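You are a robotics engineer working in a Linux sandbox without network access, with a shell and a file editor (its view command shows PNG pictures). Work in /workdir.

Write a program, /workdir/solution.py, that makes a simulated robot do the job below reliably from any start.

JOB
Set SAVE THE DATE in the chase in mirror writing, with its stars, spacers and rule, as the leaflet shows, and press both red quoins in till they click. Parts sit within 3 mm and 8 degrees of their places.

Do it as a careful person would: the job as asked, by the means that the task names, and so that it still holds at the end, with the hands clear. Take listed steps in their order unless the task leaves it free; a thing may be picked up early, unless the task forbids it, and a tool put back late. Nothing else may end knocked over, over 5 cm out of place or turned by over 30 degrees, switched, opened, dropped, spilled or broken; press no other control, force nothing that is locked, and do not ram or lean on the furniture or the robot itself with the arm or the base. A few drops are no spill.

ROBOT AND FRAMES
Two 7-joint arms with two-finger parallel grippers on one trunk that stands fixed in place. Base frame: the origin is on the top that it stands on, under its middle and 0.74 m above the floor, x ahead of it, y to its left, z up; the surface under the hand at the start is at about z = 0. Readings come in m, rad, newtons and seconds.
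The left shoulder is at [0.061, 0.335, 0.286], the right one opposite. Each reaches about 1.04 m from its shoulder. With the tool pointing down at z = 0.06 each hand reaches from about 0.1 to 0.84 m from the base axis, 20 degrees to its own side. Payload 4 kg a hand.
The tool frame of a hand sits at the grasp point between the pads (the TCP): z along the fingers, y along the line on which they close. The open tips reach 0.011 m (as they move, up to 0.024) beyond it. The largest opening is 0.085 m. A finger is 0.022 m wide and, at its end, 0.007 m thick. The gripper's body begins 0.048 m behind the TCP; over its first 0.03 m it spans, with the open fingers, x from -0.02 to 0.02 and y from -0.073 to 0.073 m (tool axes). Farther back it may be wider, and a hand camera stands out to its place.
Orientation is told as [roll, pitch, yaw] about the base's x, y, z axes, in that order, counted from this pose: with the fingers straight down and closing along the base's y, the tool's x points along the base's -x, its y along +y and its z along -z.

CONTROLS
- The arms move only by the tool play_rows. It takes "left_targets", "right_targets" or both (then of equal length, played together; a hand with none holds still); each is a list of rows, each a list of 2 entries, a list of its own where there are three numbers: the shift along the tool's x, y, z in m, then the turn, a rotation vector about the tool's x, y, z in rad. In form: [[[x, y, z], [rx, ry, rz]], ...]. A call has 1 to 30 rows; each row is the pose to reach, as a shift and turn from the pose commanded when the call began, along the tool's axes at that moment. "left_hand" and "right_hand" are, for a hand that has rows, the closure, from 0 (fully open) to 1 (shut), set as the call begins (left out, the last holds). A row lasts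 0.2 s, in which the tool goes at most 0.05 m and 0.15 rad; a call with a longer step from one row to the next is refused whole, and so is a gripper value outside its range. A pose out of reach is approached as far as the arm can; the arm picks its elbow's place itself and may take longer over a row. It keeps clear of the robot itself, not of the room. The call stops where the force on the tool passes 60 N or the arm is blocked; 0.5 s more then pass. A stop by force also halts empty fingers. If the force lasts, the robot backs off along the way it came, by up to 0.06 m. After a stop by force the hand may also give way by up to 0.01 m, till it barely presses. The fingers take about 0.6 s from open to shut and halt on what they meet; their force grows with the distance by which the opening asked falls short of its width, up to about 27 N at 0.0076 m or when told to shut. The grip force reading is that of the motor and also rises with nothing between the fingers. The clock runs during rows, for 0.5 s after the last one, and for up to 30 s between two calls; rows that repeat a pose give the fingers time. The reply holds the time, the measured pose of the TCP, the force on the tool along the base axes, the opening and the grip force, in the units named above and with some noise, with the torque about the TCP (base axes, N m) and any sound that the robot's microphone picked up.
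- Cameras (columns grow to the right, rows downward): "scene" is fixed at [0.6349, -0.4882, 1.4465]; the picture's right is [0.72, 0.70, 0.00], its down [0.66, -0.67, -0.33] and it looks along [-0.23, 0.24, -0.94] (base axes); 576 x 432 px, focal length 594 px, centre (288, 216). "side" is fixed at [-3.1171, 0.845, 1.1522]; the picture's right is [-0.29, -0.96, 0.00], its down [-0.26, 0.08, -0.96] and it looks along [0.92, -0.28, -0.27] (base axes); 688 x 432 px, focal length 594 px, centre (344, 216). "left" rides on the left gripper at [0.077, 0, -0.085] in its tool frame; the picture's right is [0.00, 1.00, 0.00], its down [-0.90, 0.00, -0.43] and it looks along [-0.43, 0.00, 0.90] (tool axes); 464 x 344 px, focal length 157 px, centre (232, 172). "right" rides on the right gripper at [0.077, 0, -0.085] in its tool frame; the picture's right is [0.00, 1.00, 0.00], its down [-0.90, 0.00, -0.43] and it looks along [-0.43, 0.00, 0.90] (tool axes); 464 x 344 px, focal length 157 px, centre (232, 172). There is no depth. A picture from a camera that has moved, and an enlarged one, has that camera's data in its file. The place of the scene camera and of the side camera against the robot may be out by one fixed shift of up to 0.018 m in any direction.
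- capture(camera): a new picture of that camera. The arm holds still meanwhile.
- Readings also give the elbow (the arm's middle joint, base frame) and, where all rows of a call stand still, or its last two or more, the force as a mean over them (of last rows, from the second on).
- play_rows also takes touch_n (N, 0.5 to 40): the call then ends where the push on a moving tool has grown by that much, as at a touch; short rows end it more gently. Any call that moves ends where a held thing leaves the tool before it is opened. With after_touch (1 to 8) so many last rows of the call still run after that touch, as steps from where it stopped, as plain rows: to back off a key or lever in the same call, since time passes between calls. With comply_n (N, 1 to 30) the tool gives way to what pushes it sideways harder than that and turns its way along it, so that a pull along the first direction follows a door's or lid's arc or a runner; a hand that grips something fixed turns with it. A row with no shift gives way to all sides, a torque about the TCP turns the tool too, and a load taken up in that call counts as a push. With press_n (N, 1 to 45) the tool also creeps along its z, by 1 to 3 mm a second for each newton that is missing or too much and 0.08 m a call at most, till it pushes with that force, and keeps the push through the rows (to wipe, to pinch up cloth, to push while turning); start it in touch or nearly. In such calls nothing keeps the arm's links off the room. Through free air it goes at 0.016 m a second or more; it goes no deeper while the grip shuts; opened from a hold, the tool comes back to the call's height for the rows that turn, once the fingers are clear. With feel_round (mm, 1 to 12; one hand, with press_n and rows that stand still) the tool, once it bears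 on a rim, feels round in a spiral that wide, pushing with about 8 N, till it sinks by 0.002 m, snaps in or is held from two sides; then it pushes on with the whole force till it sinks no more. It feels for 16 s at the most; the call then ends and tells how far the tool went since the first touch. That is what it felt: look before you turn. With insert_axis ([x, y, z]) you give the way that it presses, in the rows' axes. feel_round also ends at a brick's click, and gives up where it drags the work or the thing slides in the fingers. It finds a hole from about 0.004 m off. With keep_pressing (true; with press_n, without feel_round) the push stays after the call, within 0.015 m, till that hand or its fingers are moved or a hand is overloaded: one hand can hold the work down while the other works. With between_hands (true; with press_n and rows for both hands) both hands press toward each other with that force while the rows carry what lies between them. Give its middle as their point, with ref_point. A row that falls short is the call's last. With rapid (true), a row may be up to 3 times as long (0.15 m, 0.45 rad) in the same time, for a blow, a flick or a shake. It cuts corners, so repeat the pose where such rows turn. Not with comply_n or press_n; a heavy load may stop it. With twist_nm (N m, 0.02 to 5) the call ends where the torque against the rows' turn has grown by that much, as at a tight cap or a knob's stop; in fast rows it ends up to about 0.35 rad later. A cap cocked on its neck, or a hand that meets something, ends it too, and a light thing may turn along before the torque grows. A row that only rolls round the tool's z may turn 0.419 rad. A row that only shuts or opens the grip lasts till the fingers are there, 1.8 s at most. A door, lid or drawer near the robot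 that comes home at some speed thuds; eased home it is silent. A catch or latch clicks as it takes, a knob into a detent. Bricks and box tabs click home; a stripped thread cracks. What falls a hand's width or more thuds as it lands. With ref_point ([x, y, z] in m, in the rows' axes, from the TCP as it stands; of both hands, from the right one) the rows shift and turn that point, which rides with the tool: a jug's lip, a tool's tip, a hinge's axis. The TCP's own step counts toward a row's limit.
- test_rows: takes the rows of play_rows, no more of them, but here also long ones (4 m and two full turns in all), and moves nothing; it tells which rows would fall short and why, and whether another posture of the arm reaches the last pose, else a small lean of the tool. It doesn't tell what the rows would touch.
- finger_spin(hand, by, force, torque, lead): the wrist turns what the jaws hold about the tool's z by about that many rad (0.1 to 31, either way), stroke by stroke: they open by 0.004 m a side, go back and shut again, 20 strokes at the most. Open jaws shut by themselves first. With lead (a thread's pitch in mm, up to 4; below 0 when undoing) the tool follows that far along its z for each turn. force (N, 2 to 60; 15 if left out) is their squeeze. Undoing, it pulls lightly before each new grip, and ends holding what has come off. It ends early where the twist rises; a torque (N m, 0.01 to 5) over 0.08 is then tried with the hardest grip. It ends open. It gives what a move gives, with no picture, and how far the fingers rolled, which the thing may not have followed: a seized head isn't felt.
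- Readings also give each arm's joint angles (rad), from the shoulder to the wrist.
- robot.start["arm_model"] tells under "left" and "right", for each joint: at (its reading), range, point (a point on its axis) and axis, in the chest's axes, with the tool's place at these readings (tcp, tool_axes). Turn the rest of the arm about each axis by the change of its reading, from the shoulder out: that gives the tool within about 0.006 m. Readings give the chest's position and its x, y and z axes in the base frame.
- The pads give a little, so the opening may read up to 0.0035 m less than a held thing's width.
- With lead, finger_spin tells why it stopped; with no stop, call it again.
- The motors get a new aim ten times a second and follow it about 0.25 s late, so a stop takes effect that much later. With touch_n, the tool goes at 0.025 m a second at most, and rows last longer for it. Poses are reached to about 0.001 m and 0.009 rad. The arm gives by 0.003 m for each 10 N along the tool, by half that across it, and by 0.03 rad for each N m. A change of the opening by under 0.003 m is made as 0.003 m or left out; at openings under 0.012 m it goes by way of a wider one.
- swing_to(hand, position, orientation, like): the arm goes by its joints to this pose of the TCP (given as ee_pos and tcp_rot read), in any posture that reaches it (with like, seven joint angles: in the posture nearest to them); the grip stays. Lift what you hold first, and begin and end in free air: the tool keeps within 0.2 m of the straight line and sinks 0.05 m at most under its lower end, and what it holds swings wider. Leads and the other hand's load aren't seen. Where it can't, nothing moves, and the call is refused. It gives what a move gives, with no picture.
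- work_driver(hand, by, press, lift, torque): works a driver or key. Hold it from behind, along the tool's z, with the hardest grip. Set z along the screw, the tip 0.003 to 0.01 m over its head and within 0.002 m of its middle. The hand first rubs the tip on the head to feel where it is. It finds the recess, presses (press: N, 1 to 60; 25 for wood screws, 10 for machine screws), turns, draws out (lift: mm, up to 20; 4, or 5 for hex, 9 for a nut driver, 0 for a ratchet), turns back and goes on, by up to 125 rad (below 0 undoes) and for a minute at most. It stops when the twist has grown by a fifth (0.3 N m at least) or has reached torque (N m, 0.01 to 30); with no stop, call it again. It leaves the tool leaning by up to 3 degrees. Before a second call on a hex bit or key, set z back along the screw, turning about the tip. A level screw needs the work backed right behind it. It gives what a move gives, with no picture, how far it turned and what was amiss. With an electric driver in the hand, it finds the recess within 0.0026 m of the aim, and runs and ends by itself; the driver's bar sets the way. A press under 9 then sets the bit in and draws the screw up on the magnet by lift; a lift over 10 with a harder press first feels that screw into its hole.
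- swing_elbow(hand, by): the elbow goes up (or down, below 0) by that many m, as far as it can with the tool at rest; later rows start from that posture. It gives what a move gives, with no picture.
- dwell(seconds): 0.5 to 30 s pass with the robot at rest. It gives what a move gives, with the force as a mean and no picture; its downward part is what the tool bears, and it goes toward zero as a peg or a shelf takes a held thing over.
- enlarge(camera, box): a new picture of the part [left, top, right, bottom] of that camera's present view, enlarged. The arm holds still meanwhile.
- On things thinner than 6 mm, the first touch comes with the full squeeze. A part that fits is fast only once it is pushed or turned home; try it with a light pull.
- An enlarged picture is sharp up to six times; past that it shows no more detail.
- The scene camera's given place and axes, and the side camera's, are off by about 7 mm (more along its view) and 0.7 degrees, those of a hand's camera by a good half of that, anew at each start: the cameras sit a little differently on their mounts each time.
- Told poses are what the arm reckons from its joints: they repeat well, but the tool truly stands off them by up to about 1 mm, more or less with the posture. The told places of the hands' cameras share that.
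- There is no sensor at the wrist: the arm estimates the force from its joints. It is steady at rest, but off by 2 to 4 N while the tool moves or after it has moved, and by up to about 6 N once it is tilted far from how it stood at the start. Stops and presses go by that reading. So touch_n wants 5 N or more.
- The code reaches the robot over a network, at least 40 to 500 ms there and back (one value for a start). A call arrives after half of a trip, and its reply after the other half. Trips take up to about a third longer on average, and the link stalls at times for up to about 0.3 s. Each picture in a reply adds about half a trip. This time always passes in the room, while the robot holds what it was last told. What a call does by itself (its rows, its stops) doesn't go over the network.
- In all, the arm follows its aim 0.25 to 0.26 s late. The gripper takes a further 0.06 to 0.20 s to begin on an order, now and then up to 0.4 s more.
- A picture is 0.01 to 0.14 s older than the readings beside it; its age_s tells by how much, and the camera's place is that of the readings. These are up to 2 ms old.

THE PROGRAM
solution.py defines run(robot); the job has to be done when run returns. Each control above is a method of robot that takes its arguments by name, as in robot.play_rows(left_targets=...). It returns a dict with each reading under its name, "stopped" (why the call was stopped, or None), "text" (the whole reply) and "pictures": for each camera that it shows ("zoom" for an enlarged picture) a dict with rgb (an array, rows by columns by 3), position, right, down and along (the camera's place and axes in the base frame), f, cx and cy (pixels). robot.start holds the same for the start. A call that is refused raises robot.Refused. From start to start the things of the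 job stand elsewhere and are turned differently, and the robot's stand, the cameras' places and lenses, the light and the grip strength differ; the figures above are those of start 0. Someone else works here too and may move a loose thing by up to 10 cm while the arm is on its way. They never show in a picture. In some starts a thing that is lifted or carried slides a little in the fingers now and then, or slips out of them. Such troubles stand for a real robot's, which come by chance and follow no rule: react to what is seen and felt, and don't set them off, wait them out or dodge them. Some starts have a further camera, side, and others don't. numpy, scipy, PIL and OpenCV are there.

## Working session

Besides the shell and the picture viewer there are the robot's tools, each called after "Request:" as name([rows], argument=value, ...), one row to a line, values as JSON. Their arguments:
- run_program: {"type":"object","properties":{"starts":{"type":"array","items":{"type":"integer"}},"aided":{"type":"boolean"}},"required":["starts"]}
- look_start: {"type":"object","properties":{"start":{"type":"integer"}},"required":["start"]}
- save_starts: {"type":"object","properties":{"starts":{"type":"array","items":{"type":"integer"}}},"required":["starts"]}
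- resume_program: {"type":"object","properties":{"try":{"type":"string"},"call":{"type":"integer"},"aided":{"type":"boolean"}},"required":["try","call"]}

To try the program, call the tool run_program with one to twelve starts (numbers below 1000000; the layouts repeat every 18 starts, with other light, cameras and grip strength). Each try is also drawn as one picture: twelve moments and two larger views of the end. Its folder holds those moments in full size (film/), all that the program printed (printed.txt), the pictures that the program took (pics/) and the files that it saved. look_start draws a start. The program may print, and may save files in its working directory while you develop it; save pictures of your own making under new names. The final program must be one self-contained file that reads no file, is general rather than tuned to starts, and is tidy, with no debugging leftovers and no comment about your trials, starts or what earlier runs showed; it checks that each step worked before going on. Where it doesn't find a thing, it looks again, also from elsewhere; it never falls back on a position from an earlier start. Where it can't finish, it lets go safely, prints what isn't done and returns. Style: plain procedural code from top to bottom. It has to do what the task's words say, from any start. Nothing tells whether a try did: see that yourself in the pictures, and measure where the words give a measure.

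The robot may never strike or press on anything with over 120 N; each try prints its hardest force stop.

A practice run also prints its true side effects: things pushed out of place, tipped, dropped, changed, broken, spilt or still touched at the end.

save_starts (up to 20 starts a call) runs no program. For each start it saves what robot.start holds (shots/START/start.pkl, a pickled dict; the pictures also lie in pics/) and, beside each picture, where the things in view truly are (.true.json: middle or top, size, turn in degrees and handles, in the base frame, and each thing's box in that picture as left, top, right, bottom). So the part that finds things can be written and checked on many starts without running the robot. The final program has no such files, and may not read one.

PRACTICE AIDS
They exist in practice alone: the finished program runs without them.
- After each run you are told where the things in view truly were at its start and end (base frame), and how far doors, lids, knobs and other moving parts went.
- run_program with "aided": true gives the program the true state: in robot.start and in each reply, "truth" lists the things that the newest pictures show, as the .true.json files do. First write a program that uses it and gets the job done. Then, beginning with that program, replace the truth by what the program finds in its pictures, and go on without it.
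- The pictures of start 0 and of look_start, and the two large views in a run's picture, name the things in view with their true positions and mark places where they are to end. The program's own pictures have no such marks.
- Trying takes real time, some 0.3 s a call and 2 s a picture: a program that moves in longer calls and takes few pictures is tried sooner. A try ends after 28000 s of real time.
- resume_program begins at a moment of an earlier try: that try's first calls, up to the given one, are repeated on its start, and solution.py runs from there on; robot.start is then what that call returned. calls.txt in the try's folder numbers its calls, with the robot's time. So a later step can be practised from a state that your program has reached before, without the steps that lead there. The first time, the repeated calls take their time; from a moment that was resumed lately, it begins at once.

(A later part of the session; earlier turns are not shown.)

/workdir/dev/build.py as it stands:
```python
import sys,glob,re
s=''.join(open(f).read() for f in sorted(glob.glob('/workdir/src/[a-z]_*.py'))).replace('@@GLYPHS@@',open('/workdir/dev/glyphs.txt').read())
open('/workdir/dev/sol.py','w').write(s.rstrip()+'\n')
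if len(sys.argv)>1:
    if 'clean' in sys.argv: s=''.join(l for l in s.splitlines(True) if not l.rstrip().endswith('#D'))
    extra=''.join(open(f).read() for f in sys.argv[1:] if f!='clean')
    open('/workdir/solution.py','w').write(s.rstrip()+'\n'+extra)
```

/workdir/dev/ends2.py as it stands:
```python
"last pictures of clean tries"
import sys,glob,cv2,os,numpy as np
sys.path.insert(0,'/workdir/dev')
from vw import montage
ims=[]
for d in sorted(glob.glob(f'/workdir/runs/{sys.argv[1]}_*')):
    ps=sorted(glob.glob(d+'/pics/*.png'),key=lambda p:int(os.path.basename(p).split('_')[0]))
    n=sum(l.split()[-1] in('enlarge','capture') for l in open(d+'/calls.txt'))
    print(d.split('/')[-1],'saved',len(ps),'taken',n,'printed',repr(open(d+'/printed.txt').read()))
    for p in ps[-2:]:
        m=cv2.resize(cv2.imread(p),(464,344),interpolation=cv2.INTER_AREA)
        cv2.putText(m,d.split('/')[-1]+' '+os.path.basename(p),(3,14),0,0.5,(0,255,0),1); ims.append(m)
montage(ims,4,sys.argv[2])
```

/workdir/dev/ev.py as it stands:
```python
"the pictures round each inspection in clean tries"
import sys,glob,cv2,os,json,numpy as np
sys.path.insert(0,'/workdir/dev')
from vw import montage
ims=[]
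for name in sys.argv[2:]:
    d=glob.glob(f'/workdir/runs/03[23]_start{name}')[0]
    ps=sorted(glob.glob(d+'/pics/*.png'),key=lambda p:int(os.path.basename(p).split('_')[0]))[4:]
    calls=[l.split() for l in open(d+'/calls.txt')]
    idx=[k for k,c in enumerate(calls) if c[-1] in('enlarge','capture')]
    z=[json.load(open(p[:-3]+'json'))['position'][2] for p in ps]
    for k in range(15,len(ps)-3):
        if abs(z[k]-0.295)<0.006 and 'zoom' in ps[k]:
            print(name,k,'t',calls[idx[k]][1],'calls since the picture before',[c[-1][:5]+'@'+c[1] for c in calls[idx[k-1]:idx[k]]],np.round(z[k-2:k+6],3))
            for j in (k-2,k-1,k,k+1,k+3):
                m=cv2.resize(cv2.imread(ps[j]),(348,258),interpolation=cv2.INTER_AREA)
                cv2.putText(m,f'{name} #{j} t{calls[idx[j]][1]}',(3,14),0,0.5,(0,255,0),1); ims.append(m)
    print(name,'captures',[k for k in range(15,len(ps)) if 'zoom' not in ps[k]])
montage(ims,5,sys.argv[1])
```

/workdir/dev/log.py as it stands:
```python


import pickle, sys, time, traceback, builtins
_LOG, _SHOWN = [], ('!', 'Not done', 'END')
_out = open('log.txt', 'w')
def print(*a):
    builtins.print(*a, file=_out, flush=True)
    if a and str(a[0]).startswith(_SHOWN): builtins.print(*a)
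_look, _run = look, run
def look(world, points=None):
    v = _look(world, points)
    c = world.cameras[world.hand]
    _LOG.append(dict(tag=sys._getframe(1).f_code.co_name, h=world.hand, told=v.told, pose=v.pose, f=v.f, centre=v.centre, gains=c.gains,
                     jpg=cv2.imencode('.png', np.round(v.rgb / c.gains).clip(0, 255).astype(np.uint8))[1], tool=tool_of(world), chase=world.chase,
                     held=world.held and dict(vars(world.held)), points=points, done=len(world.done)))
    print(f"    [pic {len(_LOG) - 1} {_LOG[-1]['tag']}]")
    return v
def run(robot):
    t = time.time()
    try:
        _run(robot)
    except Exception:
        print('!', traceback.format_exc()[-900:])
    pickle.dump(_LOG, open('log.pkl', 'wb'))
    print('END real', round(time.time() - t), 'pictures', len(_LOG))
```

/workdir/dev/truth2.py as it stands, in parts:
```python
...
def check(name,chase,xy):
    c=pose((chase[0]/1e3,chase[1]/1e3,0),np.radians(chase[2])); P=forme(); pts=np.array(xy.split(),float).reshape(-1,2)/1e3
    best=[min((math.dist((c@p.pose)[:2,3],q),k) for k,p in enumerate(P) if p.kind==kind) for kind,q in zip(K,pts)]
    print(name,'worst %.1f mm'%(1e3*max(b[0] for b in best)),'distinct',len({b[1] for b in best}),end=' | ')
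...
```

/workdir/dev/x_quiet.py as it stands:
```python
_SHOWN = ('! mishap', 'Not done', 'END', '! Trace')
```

View /workdir/v/e033.png

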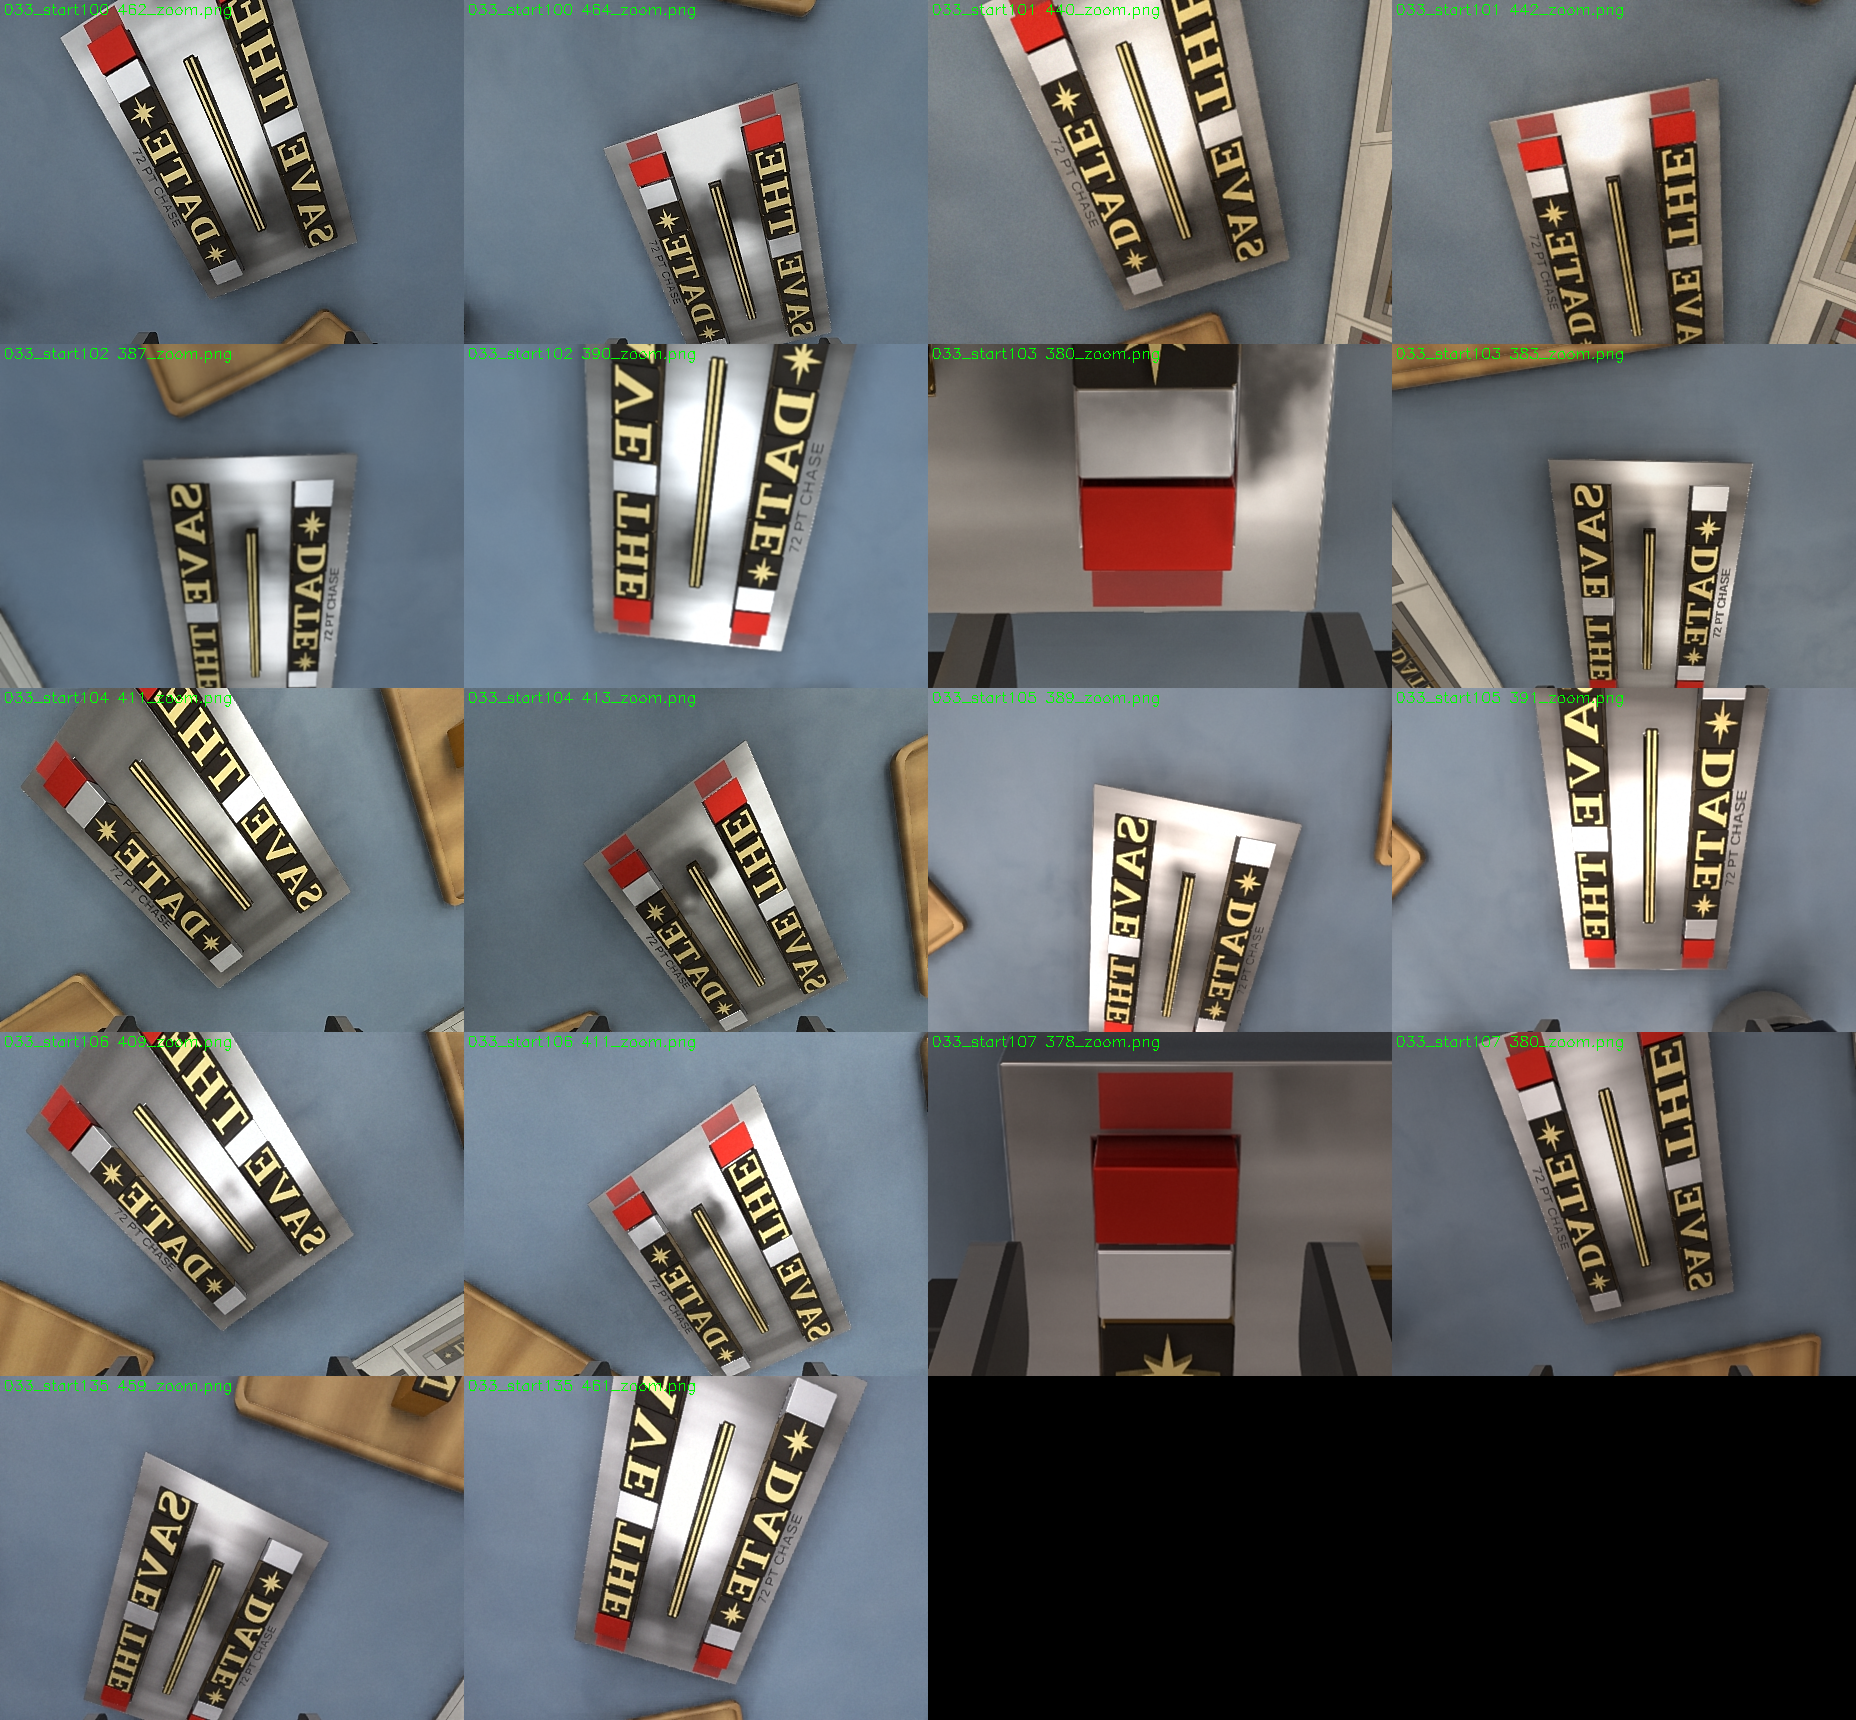

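```bash
cd /workdir && sed -i 's|for j in (k-2,k-1,k,k+1,k+3):|for j in (k-1,k,k+2):|; s|montage(ims,5,|montage(ims,6,|; s|(348,258)|(310,230)|' dev/ev.py && python3 dev/ev.py v/ev3.png 91 93 94 95 96 135 100 101 106 > /dev/null
```

```text
(no output)
```

View /workdir/v/ev3.png

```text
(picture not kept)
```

```bash
cd /workdir && cp solution.py dev/solution_d3a89795.py && python3 dev/build.py dev/log.py dev/x_quiet.py
```

```text
(no output)
```

Request:
run_program(starts=[93,96,101])

```text
start 93: the program ran to its end; ended at 605 s after 354 calls; force stops 0; side effects: none; picture: runs/034_start93/film.png
truly, at the start (base frame, m): type chase middle [0.303, 0.065, 0.009], turned -90.0 degrees; letter s block middle [0.349, -0.208, 0.017], turned -89.0 degrees; letter a block middle [0.207, 0.382, 0.017], turned -66.0 degrees; letter v block middle [0.35, 0.364, 0.017], turned -76.0 degrees; letter e block middle [0.334, 0.42, 0.017], turned -73.0 degrees; spacer block middle [0.281, -0.152, 0.015], turned -80.0 degrees; letter t block middle [0.35, -0.266, 0.017], turned -95.0 degrees; letter h block middle [0.352, -0.324, 0.017], turned -88.0 degrees; letter e block middle [0.416, -0.264, 0.017], turned -89.0 degrees; spacer block middle [0.287, 0.345, 0.015], turned -75.0 degrees; star block middle [0.254, 0.457, 0.017], turned -69.0 degrees; letter d block middle [0.413, -0.148, 0.017], turned -97.0 degrees; letter a block middle [0.271, 0.401, 0.017], turned -79.0 degrees; letter t block middle [0.286, -0.326, 0.017], turned -82.0 degrees; letter e block middle [0.24, 0.271, 0.017], turned -80.0 degrees; star block middle [0.347, -0.15, 0.017], turned -80.0 degrees
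truly, at the end (base frame, m): type chase middle [0.303, 0.065, 0.009], turned -90.0 degrees; letter s block middle [0.345, -0.017, 0.02], turned -90.0 degrees; letter a block middle [0.261, 0.047, 0.02], turned -90.0 degrees; letter v block middle [0.345, 0.025, 0.02], turned -90.0 degrees; letter e block middle [0.345, 0.047, 0.02], turned -90.0 degrees; spacer block middle [0.345, 0.065, 0.018], turned -90.0 degrees; letter t block middle [0.345, 0.083, 0.02], turned -90.0 degrees; letter h block middle [0.345, 0.105, 0.02], turned -90.0 degrees; letter e block middle [0.345, 0.127, 0.02], turned -90.0 degrees; spacer block middle [0.261, -0.017, 0.018], turned -90.0 degrees; star block middle [0.261, 0.11, 0.02], turned -90.0 degrees; letter d block middle [0.261, 0.025, 0.02], turned -90.0 degrees; letter a block middle [0.345, 0.002, 0.02], turned -90.0 degrees; letter t block middle [0.261, 0.068, 0.02], turned -90.0 degrees; letter e block middle [0.261, 0.089, 0.02], turned -90.0 degrees; star block middle [0.261, 0.003, 0.02], turned -90.0 degrees
END real 968 pictures 93

start 96: the program ran to its end; ended at 734 s after 389 calls; force stops 0; side effects: none; picture: runs/034_start96/film.png
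truly, at the start (base frame, m): type chase middle [0.352, 0.082, 0.009], turned -89.0 degrees; letter s block middle [0.406, -0.172, 0.017], turned -98.0 degrees; letter a block middle [0.277, 0.389, 0.017], turned -72.0 degrees; letter v block middle [0.417, 0.356, 0.017], turned -82.0 degrees; letter e block middle [0.407, 0.413, 0.017], turned -78.0 degrees; spacer block middle [0.348, -0.105, 0.015], turned -89.0 degrees; letter t block middle [0.398, -0.229, 0.017], turned -104.0 degrees; letter h block middle [0.39, -0.286, 0.017], turned -97.0 degrees; letter e block middle [0.463, -0.238, 0.017], turned -99.0 degrees; spacer block middle [0.353, 0.344, 0.015], turned -80.0 degrees; star block middle [0.331, 0.458, 0.017], turned -74.0 degrees; letter d block middle [0.479, -0.123, 0.017], turned -106.0 degrees; letter a block middle [0.342, 0.401, 0.017], turned -85.0 degrees; letter t block middle [0.324, -0.277, 0.017], turned -91.0 degrees; letter e block middle [0.299, 0.275, 0.017], turned -86.0 degrees; star block middle [0.413, -0.114, 0.017], turned -90.0 degrees
truly, at the end (base frame, m): type chase middle [0.352, 0.082, 0.009], turned -89.0 degrees; letter s block middle [0.396, 0.001, 0.02], turned -89.0 degrees; letter a block middle [0.311, 0.063, 0.02], turned -89.0 degrees; letter v block middle [0.395, 0.043, 0.02], turned -89.0 degrees; letter e block middle [0.394, 0.065, 0.02], turned -89.0 degrees; spacer block middle [0.311, 0.0, 0.018], turned -89.0 degrees; letter t block middle [0.394, 0.101, 0.02], turned -89.0 degrees; letter h block middle [0.393, 0.123, 0.02], turned -89.0 degrees; letter e block middle [0.393, 0.145, 0.02], turned -89.0 degrees; spacer block middle [0.394, 0.082, 0.018], turned -89.0 degrees; star block middle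 [0.31, 0.126, 0.02], turned -89.0 degrees; letter d block middle [0.311, 0.041, 0.02], turned -89.0 degrees; letter a block middle [0.395, 0.02, 0.02], turned -89.0 degrees; letter t block middle [0.31, 0.085, 0.02], turned -89.0 degrees; letter e block middle [0.31, 0.105, 0.02], turned -89.0 degrees; star block middle [0.311, 0.019, 0.02], turned -89.0 degrees
! mishap at 420.1: the T is not where it was
! mishap at 632.3: something is in the way of the quoin
END real 1111 pictures 107

start 101: the program ran to its end; ended at 642 s after 376 calls; force stops 0; side effects: none; picture: runs/034_start101/film.png
truly, at the start (base frame, m): type chase middle [0.377, -0.039, 0.009], turned -78.0 degrees; letter s block middle [0.326, -0.297, 0.017], turned -75.0 degrees; letter a block middle [0.33, 0.299, 0.017], turned -92.0 degrees; letter v block middle [0.451, 0.222, 0.017], turned -101.0 degrees; letter e block middle [0.46, 0.279, 0.017], turned -98.0 degrees; spacer block middle [0.248, -0.258, 0.015], turned -66.0 degrees; letter t block middle [0.341, -0.353, 0.017], turned -81.0 degrees; letter h block middle [0.356, -0.409, 0.017], turned -74.0 degrees; letter e block middle [0.405, -0.336, 0.017], turned -76.0 degrees; spacer block middle [0.386, 0.232, 0.015], turned -100.0 degrees; star block middle [0.404, 0.347, 0.017], turned -94.0 degrees; letter d block middle [0.375, -0.224, 0.017], turned -84.0 degrees; letter a block middle [0.395, 0.289, 0.017], turned -105.0 degrees; letter t block middle [0.293, -0.426, 0.017], turned -69.0 degrees; letter e block middle [0.312, 0.185, 0.017], turned -105.0 degrees; star block middle [0.311, -0.241, 0.017], turned -67.0 degrees
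truly, at the end (base frame, m): type chase middle [0.377, -0.039, 0.009], turned -78.0 degrees; letter s block middle [0.435, -0.111, 0.02], turned -78.0 degrees; letter a block middle [0.43, -0.092, 0.02], turned -78.0 degrees; letter v block middle [0.426, -0.069, 0.02], turned -78.0 degrees; letter e block middle [0.33, -0.025, 0.02], turned -78.0 degrees; spacer block middle [0.322, 0.014, 0.018], turned -78.0 degrees; letter t block middle [0.414, -0.013, 0.02], turned -78.0 degrees; letter h block middle [0.409, 0.009, 0.02], turned -78.0 degrees; letter e block middle [0.404, 0.03, 0.02], turned -78.0 degrees; spacer block middle [0.353, -0.128, 0.018], turned -78.0 degrees; star block middle [0.349, -0.109, 0.02], turned -78.0 degrees; letter d block middle [0.344, -0.088, 0.02], turned -78.0 degrees; letter a block middle [0.339, -0.066, 0.02], turned -78.0 degrees; letter t block middle [0.335, -0.045, 0.02], turned -78.0 degrees; letter e block middle [0.421, -0.048, 0.02], turned -78.0 degrees; star block middle [0.326, -0.005, 0.02], turned -78.0 degrees
! mishap at 364.0: the A is not where it was
END real 1004 pictures 99
```

```bash
cd /workdir && cp dev/solution_d3a89795.py solution.py; grep -n -B14 -A22 "something is in the way" runs/034_start96/log.txt | cut -c1-190; echo; awk '$2>=212 && $2<=226' runs/032_start93/calls.txt | tr '\n' ';'; echo; awk '$2>=267 && $2<=280' runs/032_start93/calls.txt | tr '\n' ';'; echo; awk '$2>=72 && $2<=86' runs/033_start101/calls.txt | tr '\n' ';'; echo; awk '$2>=250 && $2<=264' runs/032_start96/calls.txt | tr '\n' ';'; echo; grep -h gripped runs/034_start93/log.txt | cut -c1-100 | head -24
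```

```text
347-  press 22 z 26.1 clicked True
348-    [pic 92 check]
349-  support quoin 1.00
350-  check quoin [[-0.0, 0.2, 0.0], [0.0, 0.0, -0.5]]
351-quoin: right cost 0.34 pick [-0.  0.] twist 1.0 clock 605.1
352-   travel right [ 0.331 -0.216  0.082] sag 0.001 q [0.284, 0.393, -0.14, 2.309, 0.129, 0.438, 0.909]
353-    [pic 93 sight]
354-  seen quoin off [-0.2  0.5 -0. ] turn 0.2
355-  gripped 0.0252 for 0.0254 err [[0.5, -0.1, -0.5], [2.0, -0.0, -0.5]]
356-   travel right [0.309 0.168 0.082] sag 0.002 q [1.026, 0.81, -0.14, 1.396, 0.126, 0.941, 0.386]
357-    [pic 94 fitted]
358-  chase off [ 0.91 -1.18] turn 0.44
359-    [pic 95 locate_held]
360-  held [[-0.0, 0.5, 1.1], [-0.0, 0.0, 15.5]] support 0.81 in view x 0.04
361:! mishap at 632.3: something is in the way of the quoin
362-   travel right [0.204 0.081 0.14 ] sag 0.002 q [1.335, 0.496, 0.15, 1.792, -0.096, 0.864, -0.838]
363-   led in [-0. -0.] q [1.311, 0.604, 0.124, 1.868, -0.12, 0.679, -0.813] nominal [ 1.23  0.61  0.    1.87 -0.    0.67 -0.93]
364-  set down [[0.1, 0.2, -1.2], [-2.0, 3.0, -0.2]] z 1.2 q [1.309, 0.684, 0.113, 1.894, -0.127, 0.569, -0.81]
365-   travel right [0.143 0.053 0.21 ] sag -0.000 q [1.428, 0.3, 0.096, 1.834, -0.033, 1.005, -0.88]
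366-    [pic 96 look_from]
367-   travel right [ 0.193 -0.037  0.12 ] sag -0.000 q [1.225, 0.332, 0.106, 2.183, -0.063, 0.632, -0.632]
368-    [pic 97 look_from]
369-   travel right [0.105 0.148 0.12 ] sag 0.001 q [1.552, 0.607, 0.115, 1.662, -0.082, 0.88, -0.962]
370-    [pic 98 look_from]
371-   travel right [ 0.133 -0.016  0.12 ] sag 0.003 q [1.054, 0.356, -0.358, 2.18, 0.211, 0.63, 0.489]
372-    [pic 99 look_from]
373-   travel right [0.315 0.077 0.12 ] sag 0.006 q [0.815, 0.635, -0.295, 1.655, 0.222, 0.892, 0.841]
374-    [pic 100 look_from]
375-! inspect quoin at [0.199 0.079] views 5 score 0.97 pos [0.199 0.079 0.021] up [0. 0. 1.] strangers [[0.199, 0.079, 0.021]]
376-quoin: left cost 1.20 pick [-0.  0.] twist 1.4 clock 668.3
377-   travel left [0.195 0.078 0.082] sag 0.001 q [0.904, 0.387, -0.213, 2.33, 0.178, 0.44, -1.585]
378-    [pic 101 sight]
379-  seen quoin off [ 2.3  0.1 -0. ] turn -0.6
380-  gripped 0.0252 for 0.0254 err [[0.3, 0.5, 0.2], [2.0, 0.0, 1.7]]
381-   travel left [0.307 0.165 0.082] sag 0.022 q [0.014, 0.52, -0.75, 2.286, 0.682, 0.562, 0.248]
382-    [pic 102 fitted]
383-  chase off [-0.71  1.98] turn -0.19

120 213.7 s play_rows;121 213.9 s enlarge;122 216.7 s play_rows;123 218.2 s play_rows;124 219.6 s play_rows;125 221.1 s play_rows;126 222.7 s play_rows;127 223.8 s play_rows;128 225.2 s play_rows;129 225.4 s enlarge;
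152 268.8 s play_rows;153 268.9 s enlarge;154 271.7 s play_rows;155 272.9 s play_rows;156 274.5 s play_rows;157 276.2 s play_rows;158 277.2 s play_rows;159 278.7 s play_rows;160 278.9 s enlarge;
40 72.2 s play_rows;41 74.1 s play_rows;42 74.2 s enlarge;43 77.2 s play_rows;44 78.7 s play_rows;45 80.2 s play_rows;46 81.9 s play_rows;47 83.0 s play_rows;48 84.4 s play_rows;49 84.6 s enlarge;
130 251.4 s play_rows;131 251.8 s enlarge;132 255.1 s play_rows;133 256.7 s play_rows;134 258.5 s play_rows;135 260.3 s play_rows;136 261.6 s play_rows;137 263.3 s play_rows;138 263.6 s enlarge;
  gripped 0.0253 for 0.0254 err [[-0.3, 0.3, -0.4], [-4.0, -0.0, 0.8]]
  gripped 0.0253 for 0.0254 err [[-0.7, 0.0, -0.1], [0.9, 1.0, 4.5]]
  gripped 0.0255 for 0.0254 err [[-0.3, 0.2, 0.2], [0.0, 0.0, -0.5]]
  gripped 0.0253 for 0.0254 err [[-0.2, -0.4, -0.3], [-2.0, -4.0, -2.7]]
  gripped 0.0253 for 0.0254 err [[0.2, -0.0, -0.1], [-0.0, -1.0, -5.7]]
  gripped 0.0253 for 0.0254 err [[0.1, 0.5, 0.2], [3.0, -3.0, -1.0]]
  gripped 0.0253 for 0.0254 err [[0.4, 0.0, 0.2], [5.0, -2.0, -4.1]]
  gripped 0.0253 for 0.0254 err [[0.6, 0.1, -0.8], [-3.0, -3.0, 1.3]]
  gripped 0.0253 for 0.0254 err [[-0.2, 0.2, -0.0], [-2.3, 0.0, -2.2]]
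  gripped 0.0253 for 0.0254 err [[0.3, 0.2, -0.2], [3.0, 3.0, 3.6]]
  gripped 0.0255 for 0.0254 err [[0.1, 0.1, -0.3], [2.0, -0.0, -5.2]]
  gripped 0.0253 for 0.0254 err [[0.2, -0.3, -0.5], [2.0, -3.0, 0.3]]
  gripped 0.0255 for 0.0254 err [[-0.2, 1.1, 0.2], [3.6, 2.0, 2.9]]
  gripped 0.0253 for 0.0254 err [[0.4, -0.4, -0.4], [-2.0, 1.0, 5.0]]
  gripped 0.0253 for 0.0254 err [[0.8, -0.5, -0.7], [-1.9, 1.0, -2.2]]
  gripped 0.0253 for 0.0254 err [[-0.1, 0.5, -0.1], [-3.0, -1.0, -0.8]]
  gripped 0.008 for 0.0080 err [[0.1, 0.1, -0.1], [-0.0, 2.0, 4.1]]
  gripped 0.0253 for 0.0254 err [[0.3, 0.2, 0.1], [4.0, 2.0, -1.6]]
  gripped 0.0253 for 0.0254 err [[0.3, 0.2, -0.1], [0.0, -2.0, 1.1]]
```

```bash
cd /workdir && cat > solution.py <<'EOF'
def run(robot):
    for line in robot.start["text"].splitlines():
        if not line.startswith(("chest", "left_joint", "right_joint", "left_elbow", "right_elbow", "left_moment", "right_moment")):
            print(line[:220])
EOF
```

```text
(no output)
```

Request:
resume_program(try="033_start101", call=44)

```text
start 101: the program ran to its end; ended at 79 s after 0 calls; force stops 0; side effects: type is still touched; picture: runs/035_start101/film.png
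truly, at the start (base frame, m): type chase middle [0.377, -0.039, 0.009], turned -78.0 degrees; letter s block middle [0.326, -0.297, 0.017], turned -75.0 degrees; letter a block middle [0.33, 0.299, 0.017], turned -92.0 degrees; letter v block middle [0.451, 0.222, 0.017], turned -101.0 degrees; letter e block middle [0.46, 0.279, 0.017], turned -98.0 degrees; spacer block middle [0.248, -0.258, 0.015], turned -66.0 degrees; letter t block middle [0.341, -0.353, 0.017], turned -81.0 degrees; letter h block middle [0.356, -0.409, 0.017], turned -74.0 degrees; letter e block middle [0.405, -0.336, 0.017], turned -76.0 degrees; spacer block middle [0.386, 0.232, 0.015], turned -100.0 degrees; star block middle [0.404, 0.347, 0.017], turned -94.0 degrees; letter d block middle [0.375, -0.224, 0.017], turned -84.0 degrees; letter a block middle [0.395, 0.289, 0.017], turned -105.0 degrees; letter t block middle [0.293, -0.426, 0.017], turned -69.0 degrees; letter e block middle [0.312, 0.185, 0.017], turned -105.0 degrees; star block middle [0.311, -0.241, 0.017], turned -67.0 degrees
truly, at the end (base frame, m): type chase middle [0.377, -0.039, 0.009], turned -78.0 degrees; letter s block middle [0.326, -0.297, 0.017], turned -75.0 degrees; letter a block middle [0.33, 0.299, 0.017], turned -92.0 degrees; letter v block middle [0.451, 0.222, 0.017], turned -101.0 degrees; letter e block middle [0.46, 0.279, 0.017], turned -98.0 degrees; spacer block middle [0.248, -0.258, 0.015], turned -66.0 degrees; letter t block middle [0.341, -0.353, 0.017], turned -81.0 degrees; letter h block middle [0.356, -0.409, 0.017], turned -74.0 degrees; letter e block middle [0.405, -0.336, 0.017], turned -76.0 degrees; spacer block middle [0.386, 0.232, 0.015], turned -100.0 degrees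; star block middle [0.404, 0.347, 0.017], turned -94.0 degrees; letter d block middle [0.375, -0.224, 0.017], turned -84.0 degrees; letter a block middle [0.395, 0.289, 0.017], turned -105.0 degrees; letter t block middle [0.293, -0.426, 0.017], turned -69.0 degrees; letter e block middle [0.312, 0.185, 0.017], turned -105.0 degrees; star block middle [0.311, -0.241, 0.017], turned -67.0 degrees
clock: 78.7
left_ee_pos: [0.35, 0.4001, 0.4796]
left_tcp_rot: [0.004, -0.002, 1.761]
left_wrist_force: [2.1, -0.2, -1.2]
left_mean force: [1.92, -0.18, -1.27]
left_grip_width: 0.0851
left_finger_force: 0.1
right_ee_pos: [0.3242, -0.2933, 0.042]
right_tcp_rot: [0.005, 0.0, -1.316]
right_wrist_force: [0.8, 0.9, 0.8]
right_mean force: [0.86, 0.81, 0.83]
right_grip_width: 0.0251
right_finger_force: 39.9
right joints allow a turn about the tool's z of: [6.283, -2.793]
head pan, tilt: [-0.105, 1.061]
```

Request:
resume_program(try="033_start101", call=45)

```text
start 101: the program ran to its end; ended at 80 s after 0 calls; force stops 0; side effects: type is still touched; picture: runs/036_start101/film.png
truly, at the start (base frame, m): type chase middle [0.377, -0.039, 0.009], turned -78.0 degrees; letter s block middle [0.326, -0.297, 0.017], turned -75.0 degrees; letter a block middle [0.33, 0.299, 0.017], turned -92.0 degrees; letter v block middle [0.451, 0.222, 0.017], turned -101.0 degrees; letter e block middle [0.46, 0.279, 0.017], turned -98.0 degrees; spacer block middle [0.248, -0.258, 0.015], turned -66.0 degrees; letter t block middle [0.341, -0.353, 0.017], turned -81.0 degrees; letter h block middle [0.356, -0.409, 0.017], turned -74.0 degrees; letter e block middle [0.405, -0.336, 0.017], turned -76.0 degrees; spacer block middle [0.386, 0.232, 0.015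], turned -100.0 degrees; star block middle [0.404, 0.347, 0.017], turned -94.0 degrees; letter d block middle [0.375, -0.224, 0.017], turned -84.0 degrees; letter a block middle [0.395, 0.289, 0.017], turned -105.0 degrees; letter t block middle [0.293, -0.426, 0.017], turned -69.0 degrees; letter e block middle [0.312, 0.185, 0.017], turned -105.0 degrees; star block middle [0.311, -0.241, 0.017], turned -67.0 degrees
truly, at the end (base frame, m): type chase middle [0.377, -0.039, 0.009], turned -78.0 degrees; letter s block middle [0.326, -0.297, 0.057], turned -75.0 degrees; letter a block middle [0.33, 0.299, 0.017], turned -92.0 degrees; letter v block middle [0.451, 0.222, 0.017], turned -101.0 degrees; letter e block middle [0.46, 0.279, 0.017], turned -98.0 degrees; spacer block middle [0.248, -0.258, 0.015], turned -66.0 degrees; letter t block middle [0.341, -0.353, 0.017], turned -81.0 degrees; letter h block middle [0.356, -0.409, 0.017], turned -74.0 degrees; letter e block middle [0.405, -0.336, 0.017], turned -76.0 degrees; spacer block middle [0.386, 0.232, 0.015], turned -100.0 degrees; star block middle [0.404, 0.347, 0.017], turned -94.0 degrees; letter d block middle [0.375, -0.224, 0.017], turned -84.0 degrees; letter a block middle [0.395, 0.289, 0.017], turned -105.0 degrees; letter t block middle [0.293, -0.426, 0.017], turned -69.0 degrees; letter e block middle [0.312, 0.185, 0.017], turned -105.0 degrees; star block middle [0.311, -0.241, 0.017], turned -67.0 degrees
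clock: 80.1
left_ee_pos: [0.35, 0.4002, 0.4795]
left_tcp_rot: [0.004, 0.0, 1.761]
left_wrist_force: [1.9, -0.2, -1.3]
left_grip_width: 0.0851
left_finger_force: 0.0
right_ee_pos: [0.325, -0.2935, 0.0821]
right_tcp_rot: [-0.003, -0.003, -1.314]
right_wrist_force: [1.8, 2.0, -0.2]
right_grip_width: 0.0251
right_finger_force: 39.9
right joints allow a turn about the tool's z of: [6.283, -2.793]
head pan, tilt: [-0.105, 1.061]
```

```bash
cd /workdir && cat > solution.py <<'EOF'
def run(robot):
    for line in robot.start["text"].splitlines():
        if line.startswith(("clock", "right_ee", "right_grip", "heard", "stopped")):
            print(line[:220])
EOF
```

```text
(no output)
```

Request:
resume_program(try="033_start101", call=46)

```text
start 101: the program ran to its end; ended at 82 s after 0 calls; force stops 0; side effects: type is still touched; picture: runs/037_start101/film.png
truly, at the start (base frame, m): type chase middle [0.377, -0.039, 0.009], turned -78.0 degrees; letter s block middle [0.326, -0.297, 0.017], turned -75.0 degrees; letter a block middle [0.33, 0.299, 0.017], turned -92.0 degrees; letter v block middle [0.451, 0.222, 0.017], turned -101.0 degrees; letter e block middle [0.46, 0.279, 0.017], turned -98.0 degrees; spacer block middle [0.248, -0.258, 0.015], turned -66.0 degrees; letter t block middle [0.341, -0.353, 0.017], turned -81.0 degrees; letter h block middle [0.356, -0.409, 0.017], turned -74.0 degrees; letter e block middle [0.405, -0.336, 0.017], turned -76.0 degrees; spacer block middle [0.386, 0.232, 0.015], turned -100.0 degrees; star block middle [0.404, 0.347, 0.017], turned -94.0 degrees; letter d block middle [0.375, -0.224, 0.017], turned -84.0 degrees; letter a block middle [0.395, 0.289, 0.017], turned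 -105.0 degrees; letter t block middle [0.293, -0.426, 0.017], turned -69.0 degrees; letter e block middle [0.312, 0.185, 0.017], turned -105.0 degrees; star block middle [0.311, -0.241, 0.017], turned -67.0 degrees
truly, at the end (base frame, m): type chase middle [0.377, -0.039, 0.009], turned -78.0 degrees; letter s block middle [0.326, -0.297, 0.115], turned -75.0 degrees; letter a block middle [0.33, 0.299, 0.017], turned -92.0 degrees; letter v block middle [0.451, 0.222, 0.017], turned -101.0 degrees; letter e block middle [0.46, 0.279, 0.017], turned -98.0 degrees; spacer block middle [0.248, -0.258, 0.015], turned -66.0 degrees; letter t block middle [0.341, -0.353, 0.017], turned -81.0 degrees; letter h block middle [0.356, -0.409, 0.017], turned -74.0 degrees; letter e block middle [0.405, -0.336, 0.017], turned -76.0 degrees; spacer block middle [0.386, 0.232, 0.015], turned -100.0 degrees; star block middle [0.404, 0.347, 0.017], turned -94.0 degrees; letter d block middle [0.375, -0.224, 0.017], turned -84.0 degrees; letter a block middle [0.395, 0.289, 0.017], turned -105.0 degrees; letter t block middle [0.293, -0.426, 0.017], turned -69.0 degrees; letter e block middle [0.312, 0.185, 0.017], turned -105.0 degrees; star block middle [0.311, -0.241, 0.017], turned -67.0 degrees
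clock: 81.8
right_ee_pos: [0.325, -0.2935, 0.1406]
right_grip_width: 0.0251
```

Request:
resume_program(try="032_start93", call=125)

```text
start 93: the program ran to its end; ended at 221 s after 0 calls; force stops 0; side effects: none; picture: runs/038_start93/film.png
truly, at the start (base frame, m): type chase middle [0.303, 0.065, 0.009], turned -90.0 degrees; letter s block middle [0.349, -0.208, 0.017], turned -89.0 degrees; letter a block middle [0.207, 0.382, 0.017], turned -66.0 degrees; letter v block middle [0.35, 0.364, 0.017], turned -76.0 degrees; letter e block middle [0.334, 0.42, 0.017], turned -73.0 degrees; spacer block middle [0.281, -0.152, 0.015], turned -80.0 degrees; letter t block middle [0.35, -0.266, 0.017], turned -95.0 degrees; letter h block middle [0.352, -0.324, 0.017], turned -88.0 degrees; letter e block middle [0.416, -0.264, 0.017], turned -89.0 degrees; spacer block middle [0.287, 0.345, 0.015], turned -75.0 degrees; star block middle [0.254, 0.457, 0.017], turned -69.0 degrees; letter d block middle [0.413, -0.148, 0.017], turned -97.0 degrees; letter a block middle [0.271, 0.401, 0.017], turned -79.0 degrees; letter t block middle [0.286, -0.326, 0.017], turned -82.0 degrees; letter e block middle [0.24, 0.271, 0.017], turned -80.0 degrees; star block middle [0.347, -0.15, 0.017], turned -80.0 degrees
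truly, at the end (base frame, m): type chase middle [0.303, 0.065, 0.009], turned -90.0 degrees; letter s block middle [0.345, -0.017, 0.02], turned -90.0 degrees; letter a block middle [0.207, 0.382, 0.017], turned -66.0 degrees; letter v block middle [0.345, 0.025, 0.02], turned -90.0 degrees; letter e block middle [0.345, 0.047, 0.02], turned -90.0 degrees; letter t block middle [0.339, -0.205, 0.017], turned -91.0 degrees; letter h block middle [0.352, -0.324, 0.017], turned -88.0 degrees; spacer block middle [0.287, 0.345, 0.015], turned -75.0 degrees; star block middle [0.254, 0.457, 0.017], turned -69.0 degrees; letter d block middle [0.413, -0.148, 0.017], turned -97.0 degrees; letter a block middle [0.345, 0.002, 0.02], turned -90.0 degrees; letter e block middle [0.24, 0.271, 0.017], turned -80.0 degrees; star block middle [0.347, -0.15, 0.017], turned -80.0 degrees; spacer block middle [0.224, 0.327, 0.015], turned -80.0 degrees; double rule middle [0.13, 0.044, 0.012], turned -35.0 degrees; spring quoin middle [0.367, 0.308, 0.015], turned -74.0 degrees
clock: 221.1
right_ee_pos: [0.3484, -0.1464, 0.0815]
right_grip_width: 0.0
stopped in row 5 (right hand): the held thing left the tool; the commanded pose is now the measured one
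```

```bash
cd /workdir && cp dev/solution_d3a89795.py solution.py && md5sum solution.py && grep -h "mishap" runs/02[2-7]*/log.txt runs/03[14]*/log.txt 2>/dev/null | sed -E 's/.*: //; s/the [A-Za-z]+ (has|is|does)/the X \1/' | sort | uniq -c | sort -rn | head
```

```text
d3a89795d78c4dc8f63b39833aa8f431  solution.py
    137 the fingers met something above the rule
     29 the X has slipped out of the fingers
     24 the arm was blocked (upper arm on something outside); the commanded pose is now the measured one
     16 the arm falls short
     15 the X is not where it was
      4 the fingers did not close on the rule
      4 the arm was blocked; the commanded pose is now the measured one
      3 the X has moved
      2 the fingers met something above the quoin
      1 the fingers met something above the star
```

Request:
run_program(starts=[109,114])

```text
start 109: the program ran to its end; ended at 591 s after 338 calls; force stops 0; side effects: none; picture: runs/039_start109/film.png
truly, at the start (base frame, m): type chase middle [0.327, -0.04, 0.009], turned -169.0 degrees; letter s block middle [0.404, -0.248, 0.017], turned -90.0 degrees; letter a block middle [0.26, 0.252, 0.017], turned -68.0 degrees; letter v block middle [0.402, 0.229, 0.017], turned -78.0 degrees; letter e block middle [0.387, 0.285, 0.017], turned -74.0 degrees; spacer block middle [0.337, -0.191, 0.015], turned -80.0 degrees; letter t block middle [0.404, -0.306, 0.017], turned -95.0 degrees; letter h block middle [0.405, -0.364, 0.017], turned -89.0 degrees; letter e block middle [0.47, -0.305, 0.017], turned -90.0 degrees; spacer block middle [0.338, 0.213, 0.015], turned -76.0 degrees; star block middle [0.309, 0.325, 0.017], turned -70.0 degrees; letter d block middle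 [0.469, -0.189, 0.017], turned -98.0 degrees; letter a block middle [0.323, 0.269, 0.017], turned -81.0 degrees; letter t block middle [0.339, -0.365, 0.017], turned -83.0 degrees; letter e block middle [0.289, 0.14, 0.017], turned -82.0 degrees; star block middle [0.403, -0.19, 0.017], turned -81.0 degrees
truly, at the end (base frame, m): type chase middle [0.327, -0.04, 0.009], turned -169.0 degrees; letter s block middle [0.254, -0.095, 0.02], turned -169.0 degrees; letter a block middle [0.301, -0.001, 0.02], turned -169.0 degrees; letter v block middle [0.295, -0.088, 0.02], turned -169.0 degrees; letter e block middle [0.342, 0.006, 0.02], turned -169.0 degrees; spacer block middle [0.239, -0.013, 0.018], turned -169.0 degrees; letter t block middle [0.352, -0.078, 0.02], turned -169.0 degrees; letter h block middle [0.374, -0.074, 0.02], turned -169.0 degrees; letter e block middle [0.395, -0.069, 0.02], turned -169.0 degrees; spacer block middle [0.382, 0.013, 0.018], turned 11.0 degrees; star block middle [0.363, 0.01, 0.02], turned -169.0 degrees; letter d block middle [0.279, -0.005, 0.02], turned -169.0 degrees; letter a block middle [0.273, -0.093, 0.02], turned -169.0 degrees; letter t block middle [0.322, 0.002, 0.02], turned -169.0 degrees; letter e block middle [0.317, -0.085, 0.02], turned -169.0 degrees; star block middle [0.258, -0.01, 0.02], turned -169.0 degrees

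start 114: the program ran to its end; ended at 570 s after 348 calls; force stops 0; side effects: none; picture: runs/039_start114/film.png
truly, at the start (base frame, m): type chase middle [0.352, 0.082, 0.009], turned -89.0 degrees; letter s block middle [0.406, -0.172, 0.017], turned -98.0 degrees; letter a block middle [0.277, 0.389, 0.017], turned -72.0 degrees; letter v block middle [0.417, 0.356, 0.017], turned -82.0 degrees; letter e block middle [0.407, 0.413, 0.017], turned -78.0 degrees; spacer block middle [0.348, -0.105, 0.015], turned -89.0 degrees; letter t block middle [0.398, -0.229, 0.017], turned -104.0 degrees; letter h block middle [0.39, -0.286, 0.017], turned -97.0 degrees; letter e block middle [0.463, -0.238, 0.017], turned -99.0 degrees; spacer block middle [0.353, 0.344, 0.015], turned -80.0 degrees; star block middle [0.331, 0.458, 0.017], turned -74.0 degrees; letter d block middle [0.479, -0.123, 0.017], turned -106.0 degrees; letter a block middle [0.342, 0.401, 0.017], turned -85.0 degrees; letter t block middle [0.324, -0.277, 0.017], turned -91.0 degrees; letter e block middle [0.299, 0.275, 0.017], turned -86.0 degrees; star block middle [0.413, -0.114, 0.017], turned -90.0 degrees
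truly, at the end (base frame, m): type chase middle [0.352, 0.082, 0.009], turned -89.0 degrees; letter s block middle [0.395, 0.001, 0.02], turned -89.0 degrees; letter a block middle [0.311, 0.063, 0.02], turned -89.0 degrees; letter v block middle [0.395, 0.043, 0.02], turned -89.0 degrees; letter e block middle [0.395, 0.065, 0.02], turned -89.0 degrees; spacer block middle [0.312, 0.0, 0.018], turned -89.0 degrees; letter t block middle [0.394, 0.101, 0.02], turned -89.0 degrees; letter h block middle [0.393, 0.123, 0.02], turned -89.0 degrees; letter e block middle [0.393, 0.145, 0.02], turned -89.0 degrees; spacer block middle [0.394, 0.082, 0.018], turned -89.0 degrees; star block middle [0.31, 0.126, 0.02], turned -89.0 degrees; letter d block middle [0.311, 0.041, 0.02], turned -89.0 degrees; letter a block middle [0.396, 0.02, 0.02], turned -89.0 degrees; letter t block middle [0.31, 0.085, 0.02], turned -89.0 degrees; letter e block middle [0.31, 0.105, 0.02], turned -89.0 degrees; star block middle [0.311, 0.019, 0.02], turned -89.0 degrees
```

```bash
cd /workdir && md5sum solution.py runs/039_start109/solution.py runs/033_start100/solution.py && python3 dev/ends2.py 039 v/e039.png && cat >> dev/truth2.py <<'EOF'
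print()
check(109,(327,-40,-169),"254 -95 301 -1 295 -88 342 6 239 -13 352 -78 374 -74 395 -69 382 13 363 10 279 -5 273 -93 322 2 317 -85 258 -10")
check(114,(352,82,-89),"395 1 311 63 395 43 395 65 312 0 394 101 393 123 393 145 394 82 310 126 311 41 396 20 310 85 310 105 311 19")
EOF
python3 dev/truth2.py | tail -1; echo; sed -i 's|runs/03\[23\]_start|runs/03[239]_start|' dev/ev.py; python3 dev/ev.py v/ev4.png 109 114 2>&1 | head -3 | cut -c1-200
```

```text
d3a89795d78c4dc8f63b39833aa8f431  solution.py
d3a89795d78c4dc8f63b39833aa8f431  runs/039_start109/solution.py
d3a89795d78c4dc8f63b39833aa8f431  runs/033_start100/solution.py
039_start109 saved 97 taken 93 printed ''
039_start114 saved 99 taken 95 printed ''
109 worst 2.0 mm distinct 15 | 114 worst 0.9 mm distinct 15 | 
109 captures []
114 captures [89]
Traceback (most recent call last):
```

View /workdir/v/e039.png

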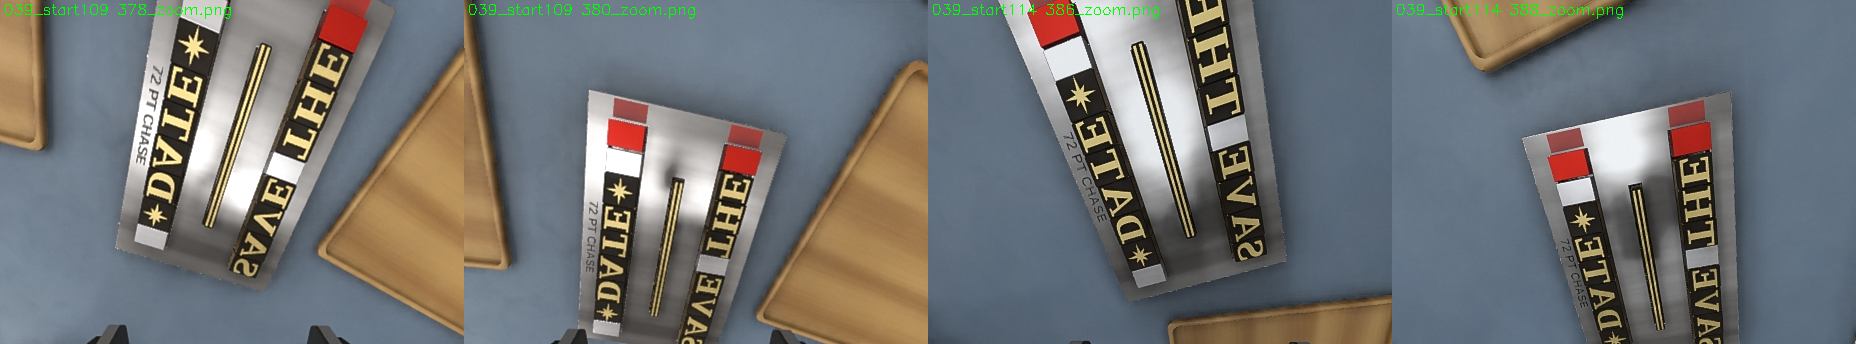

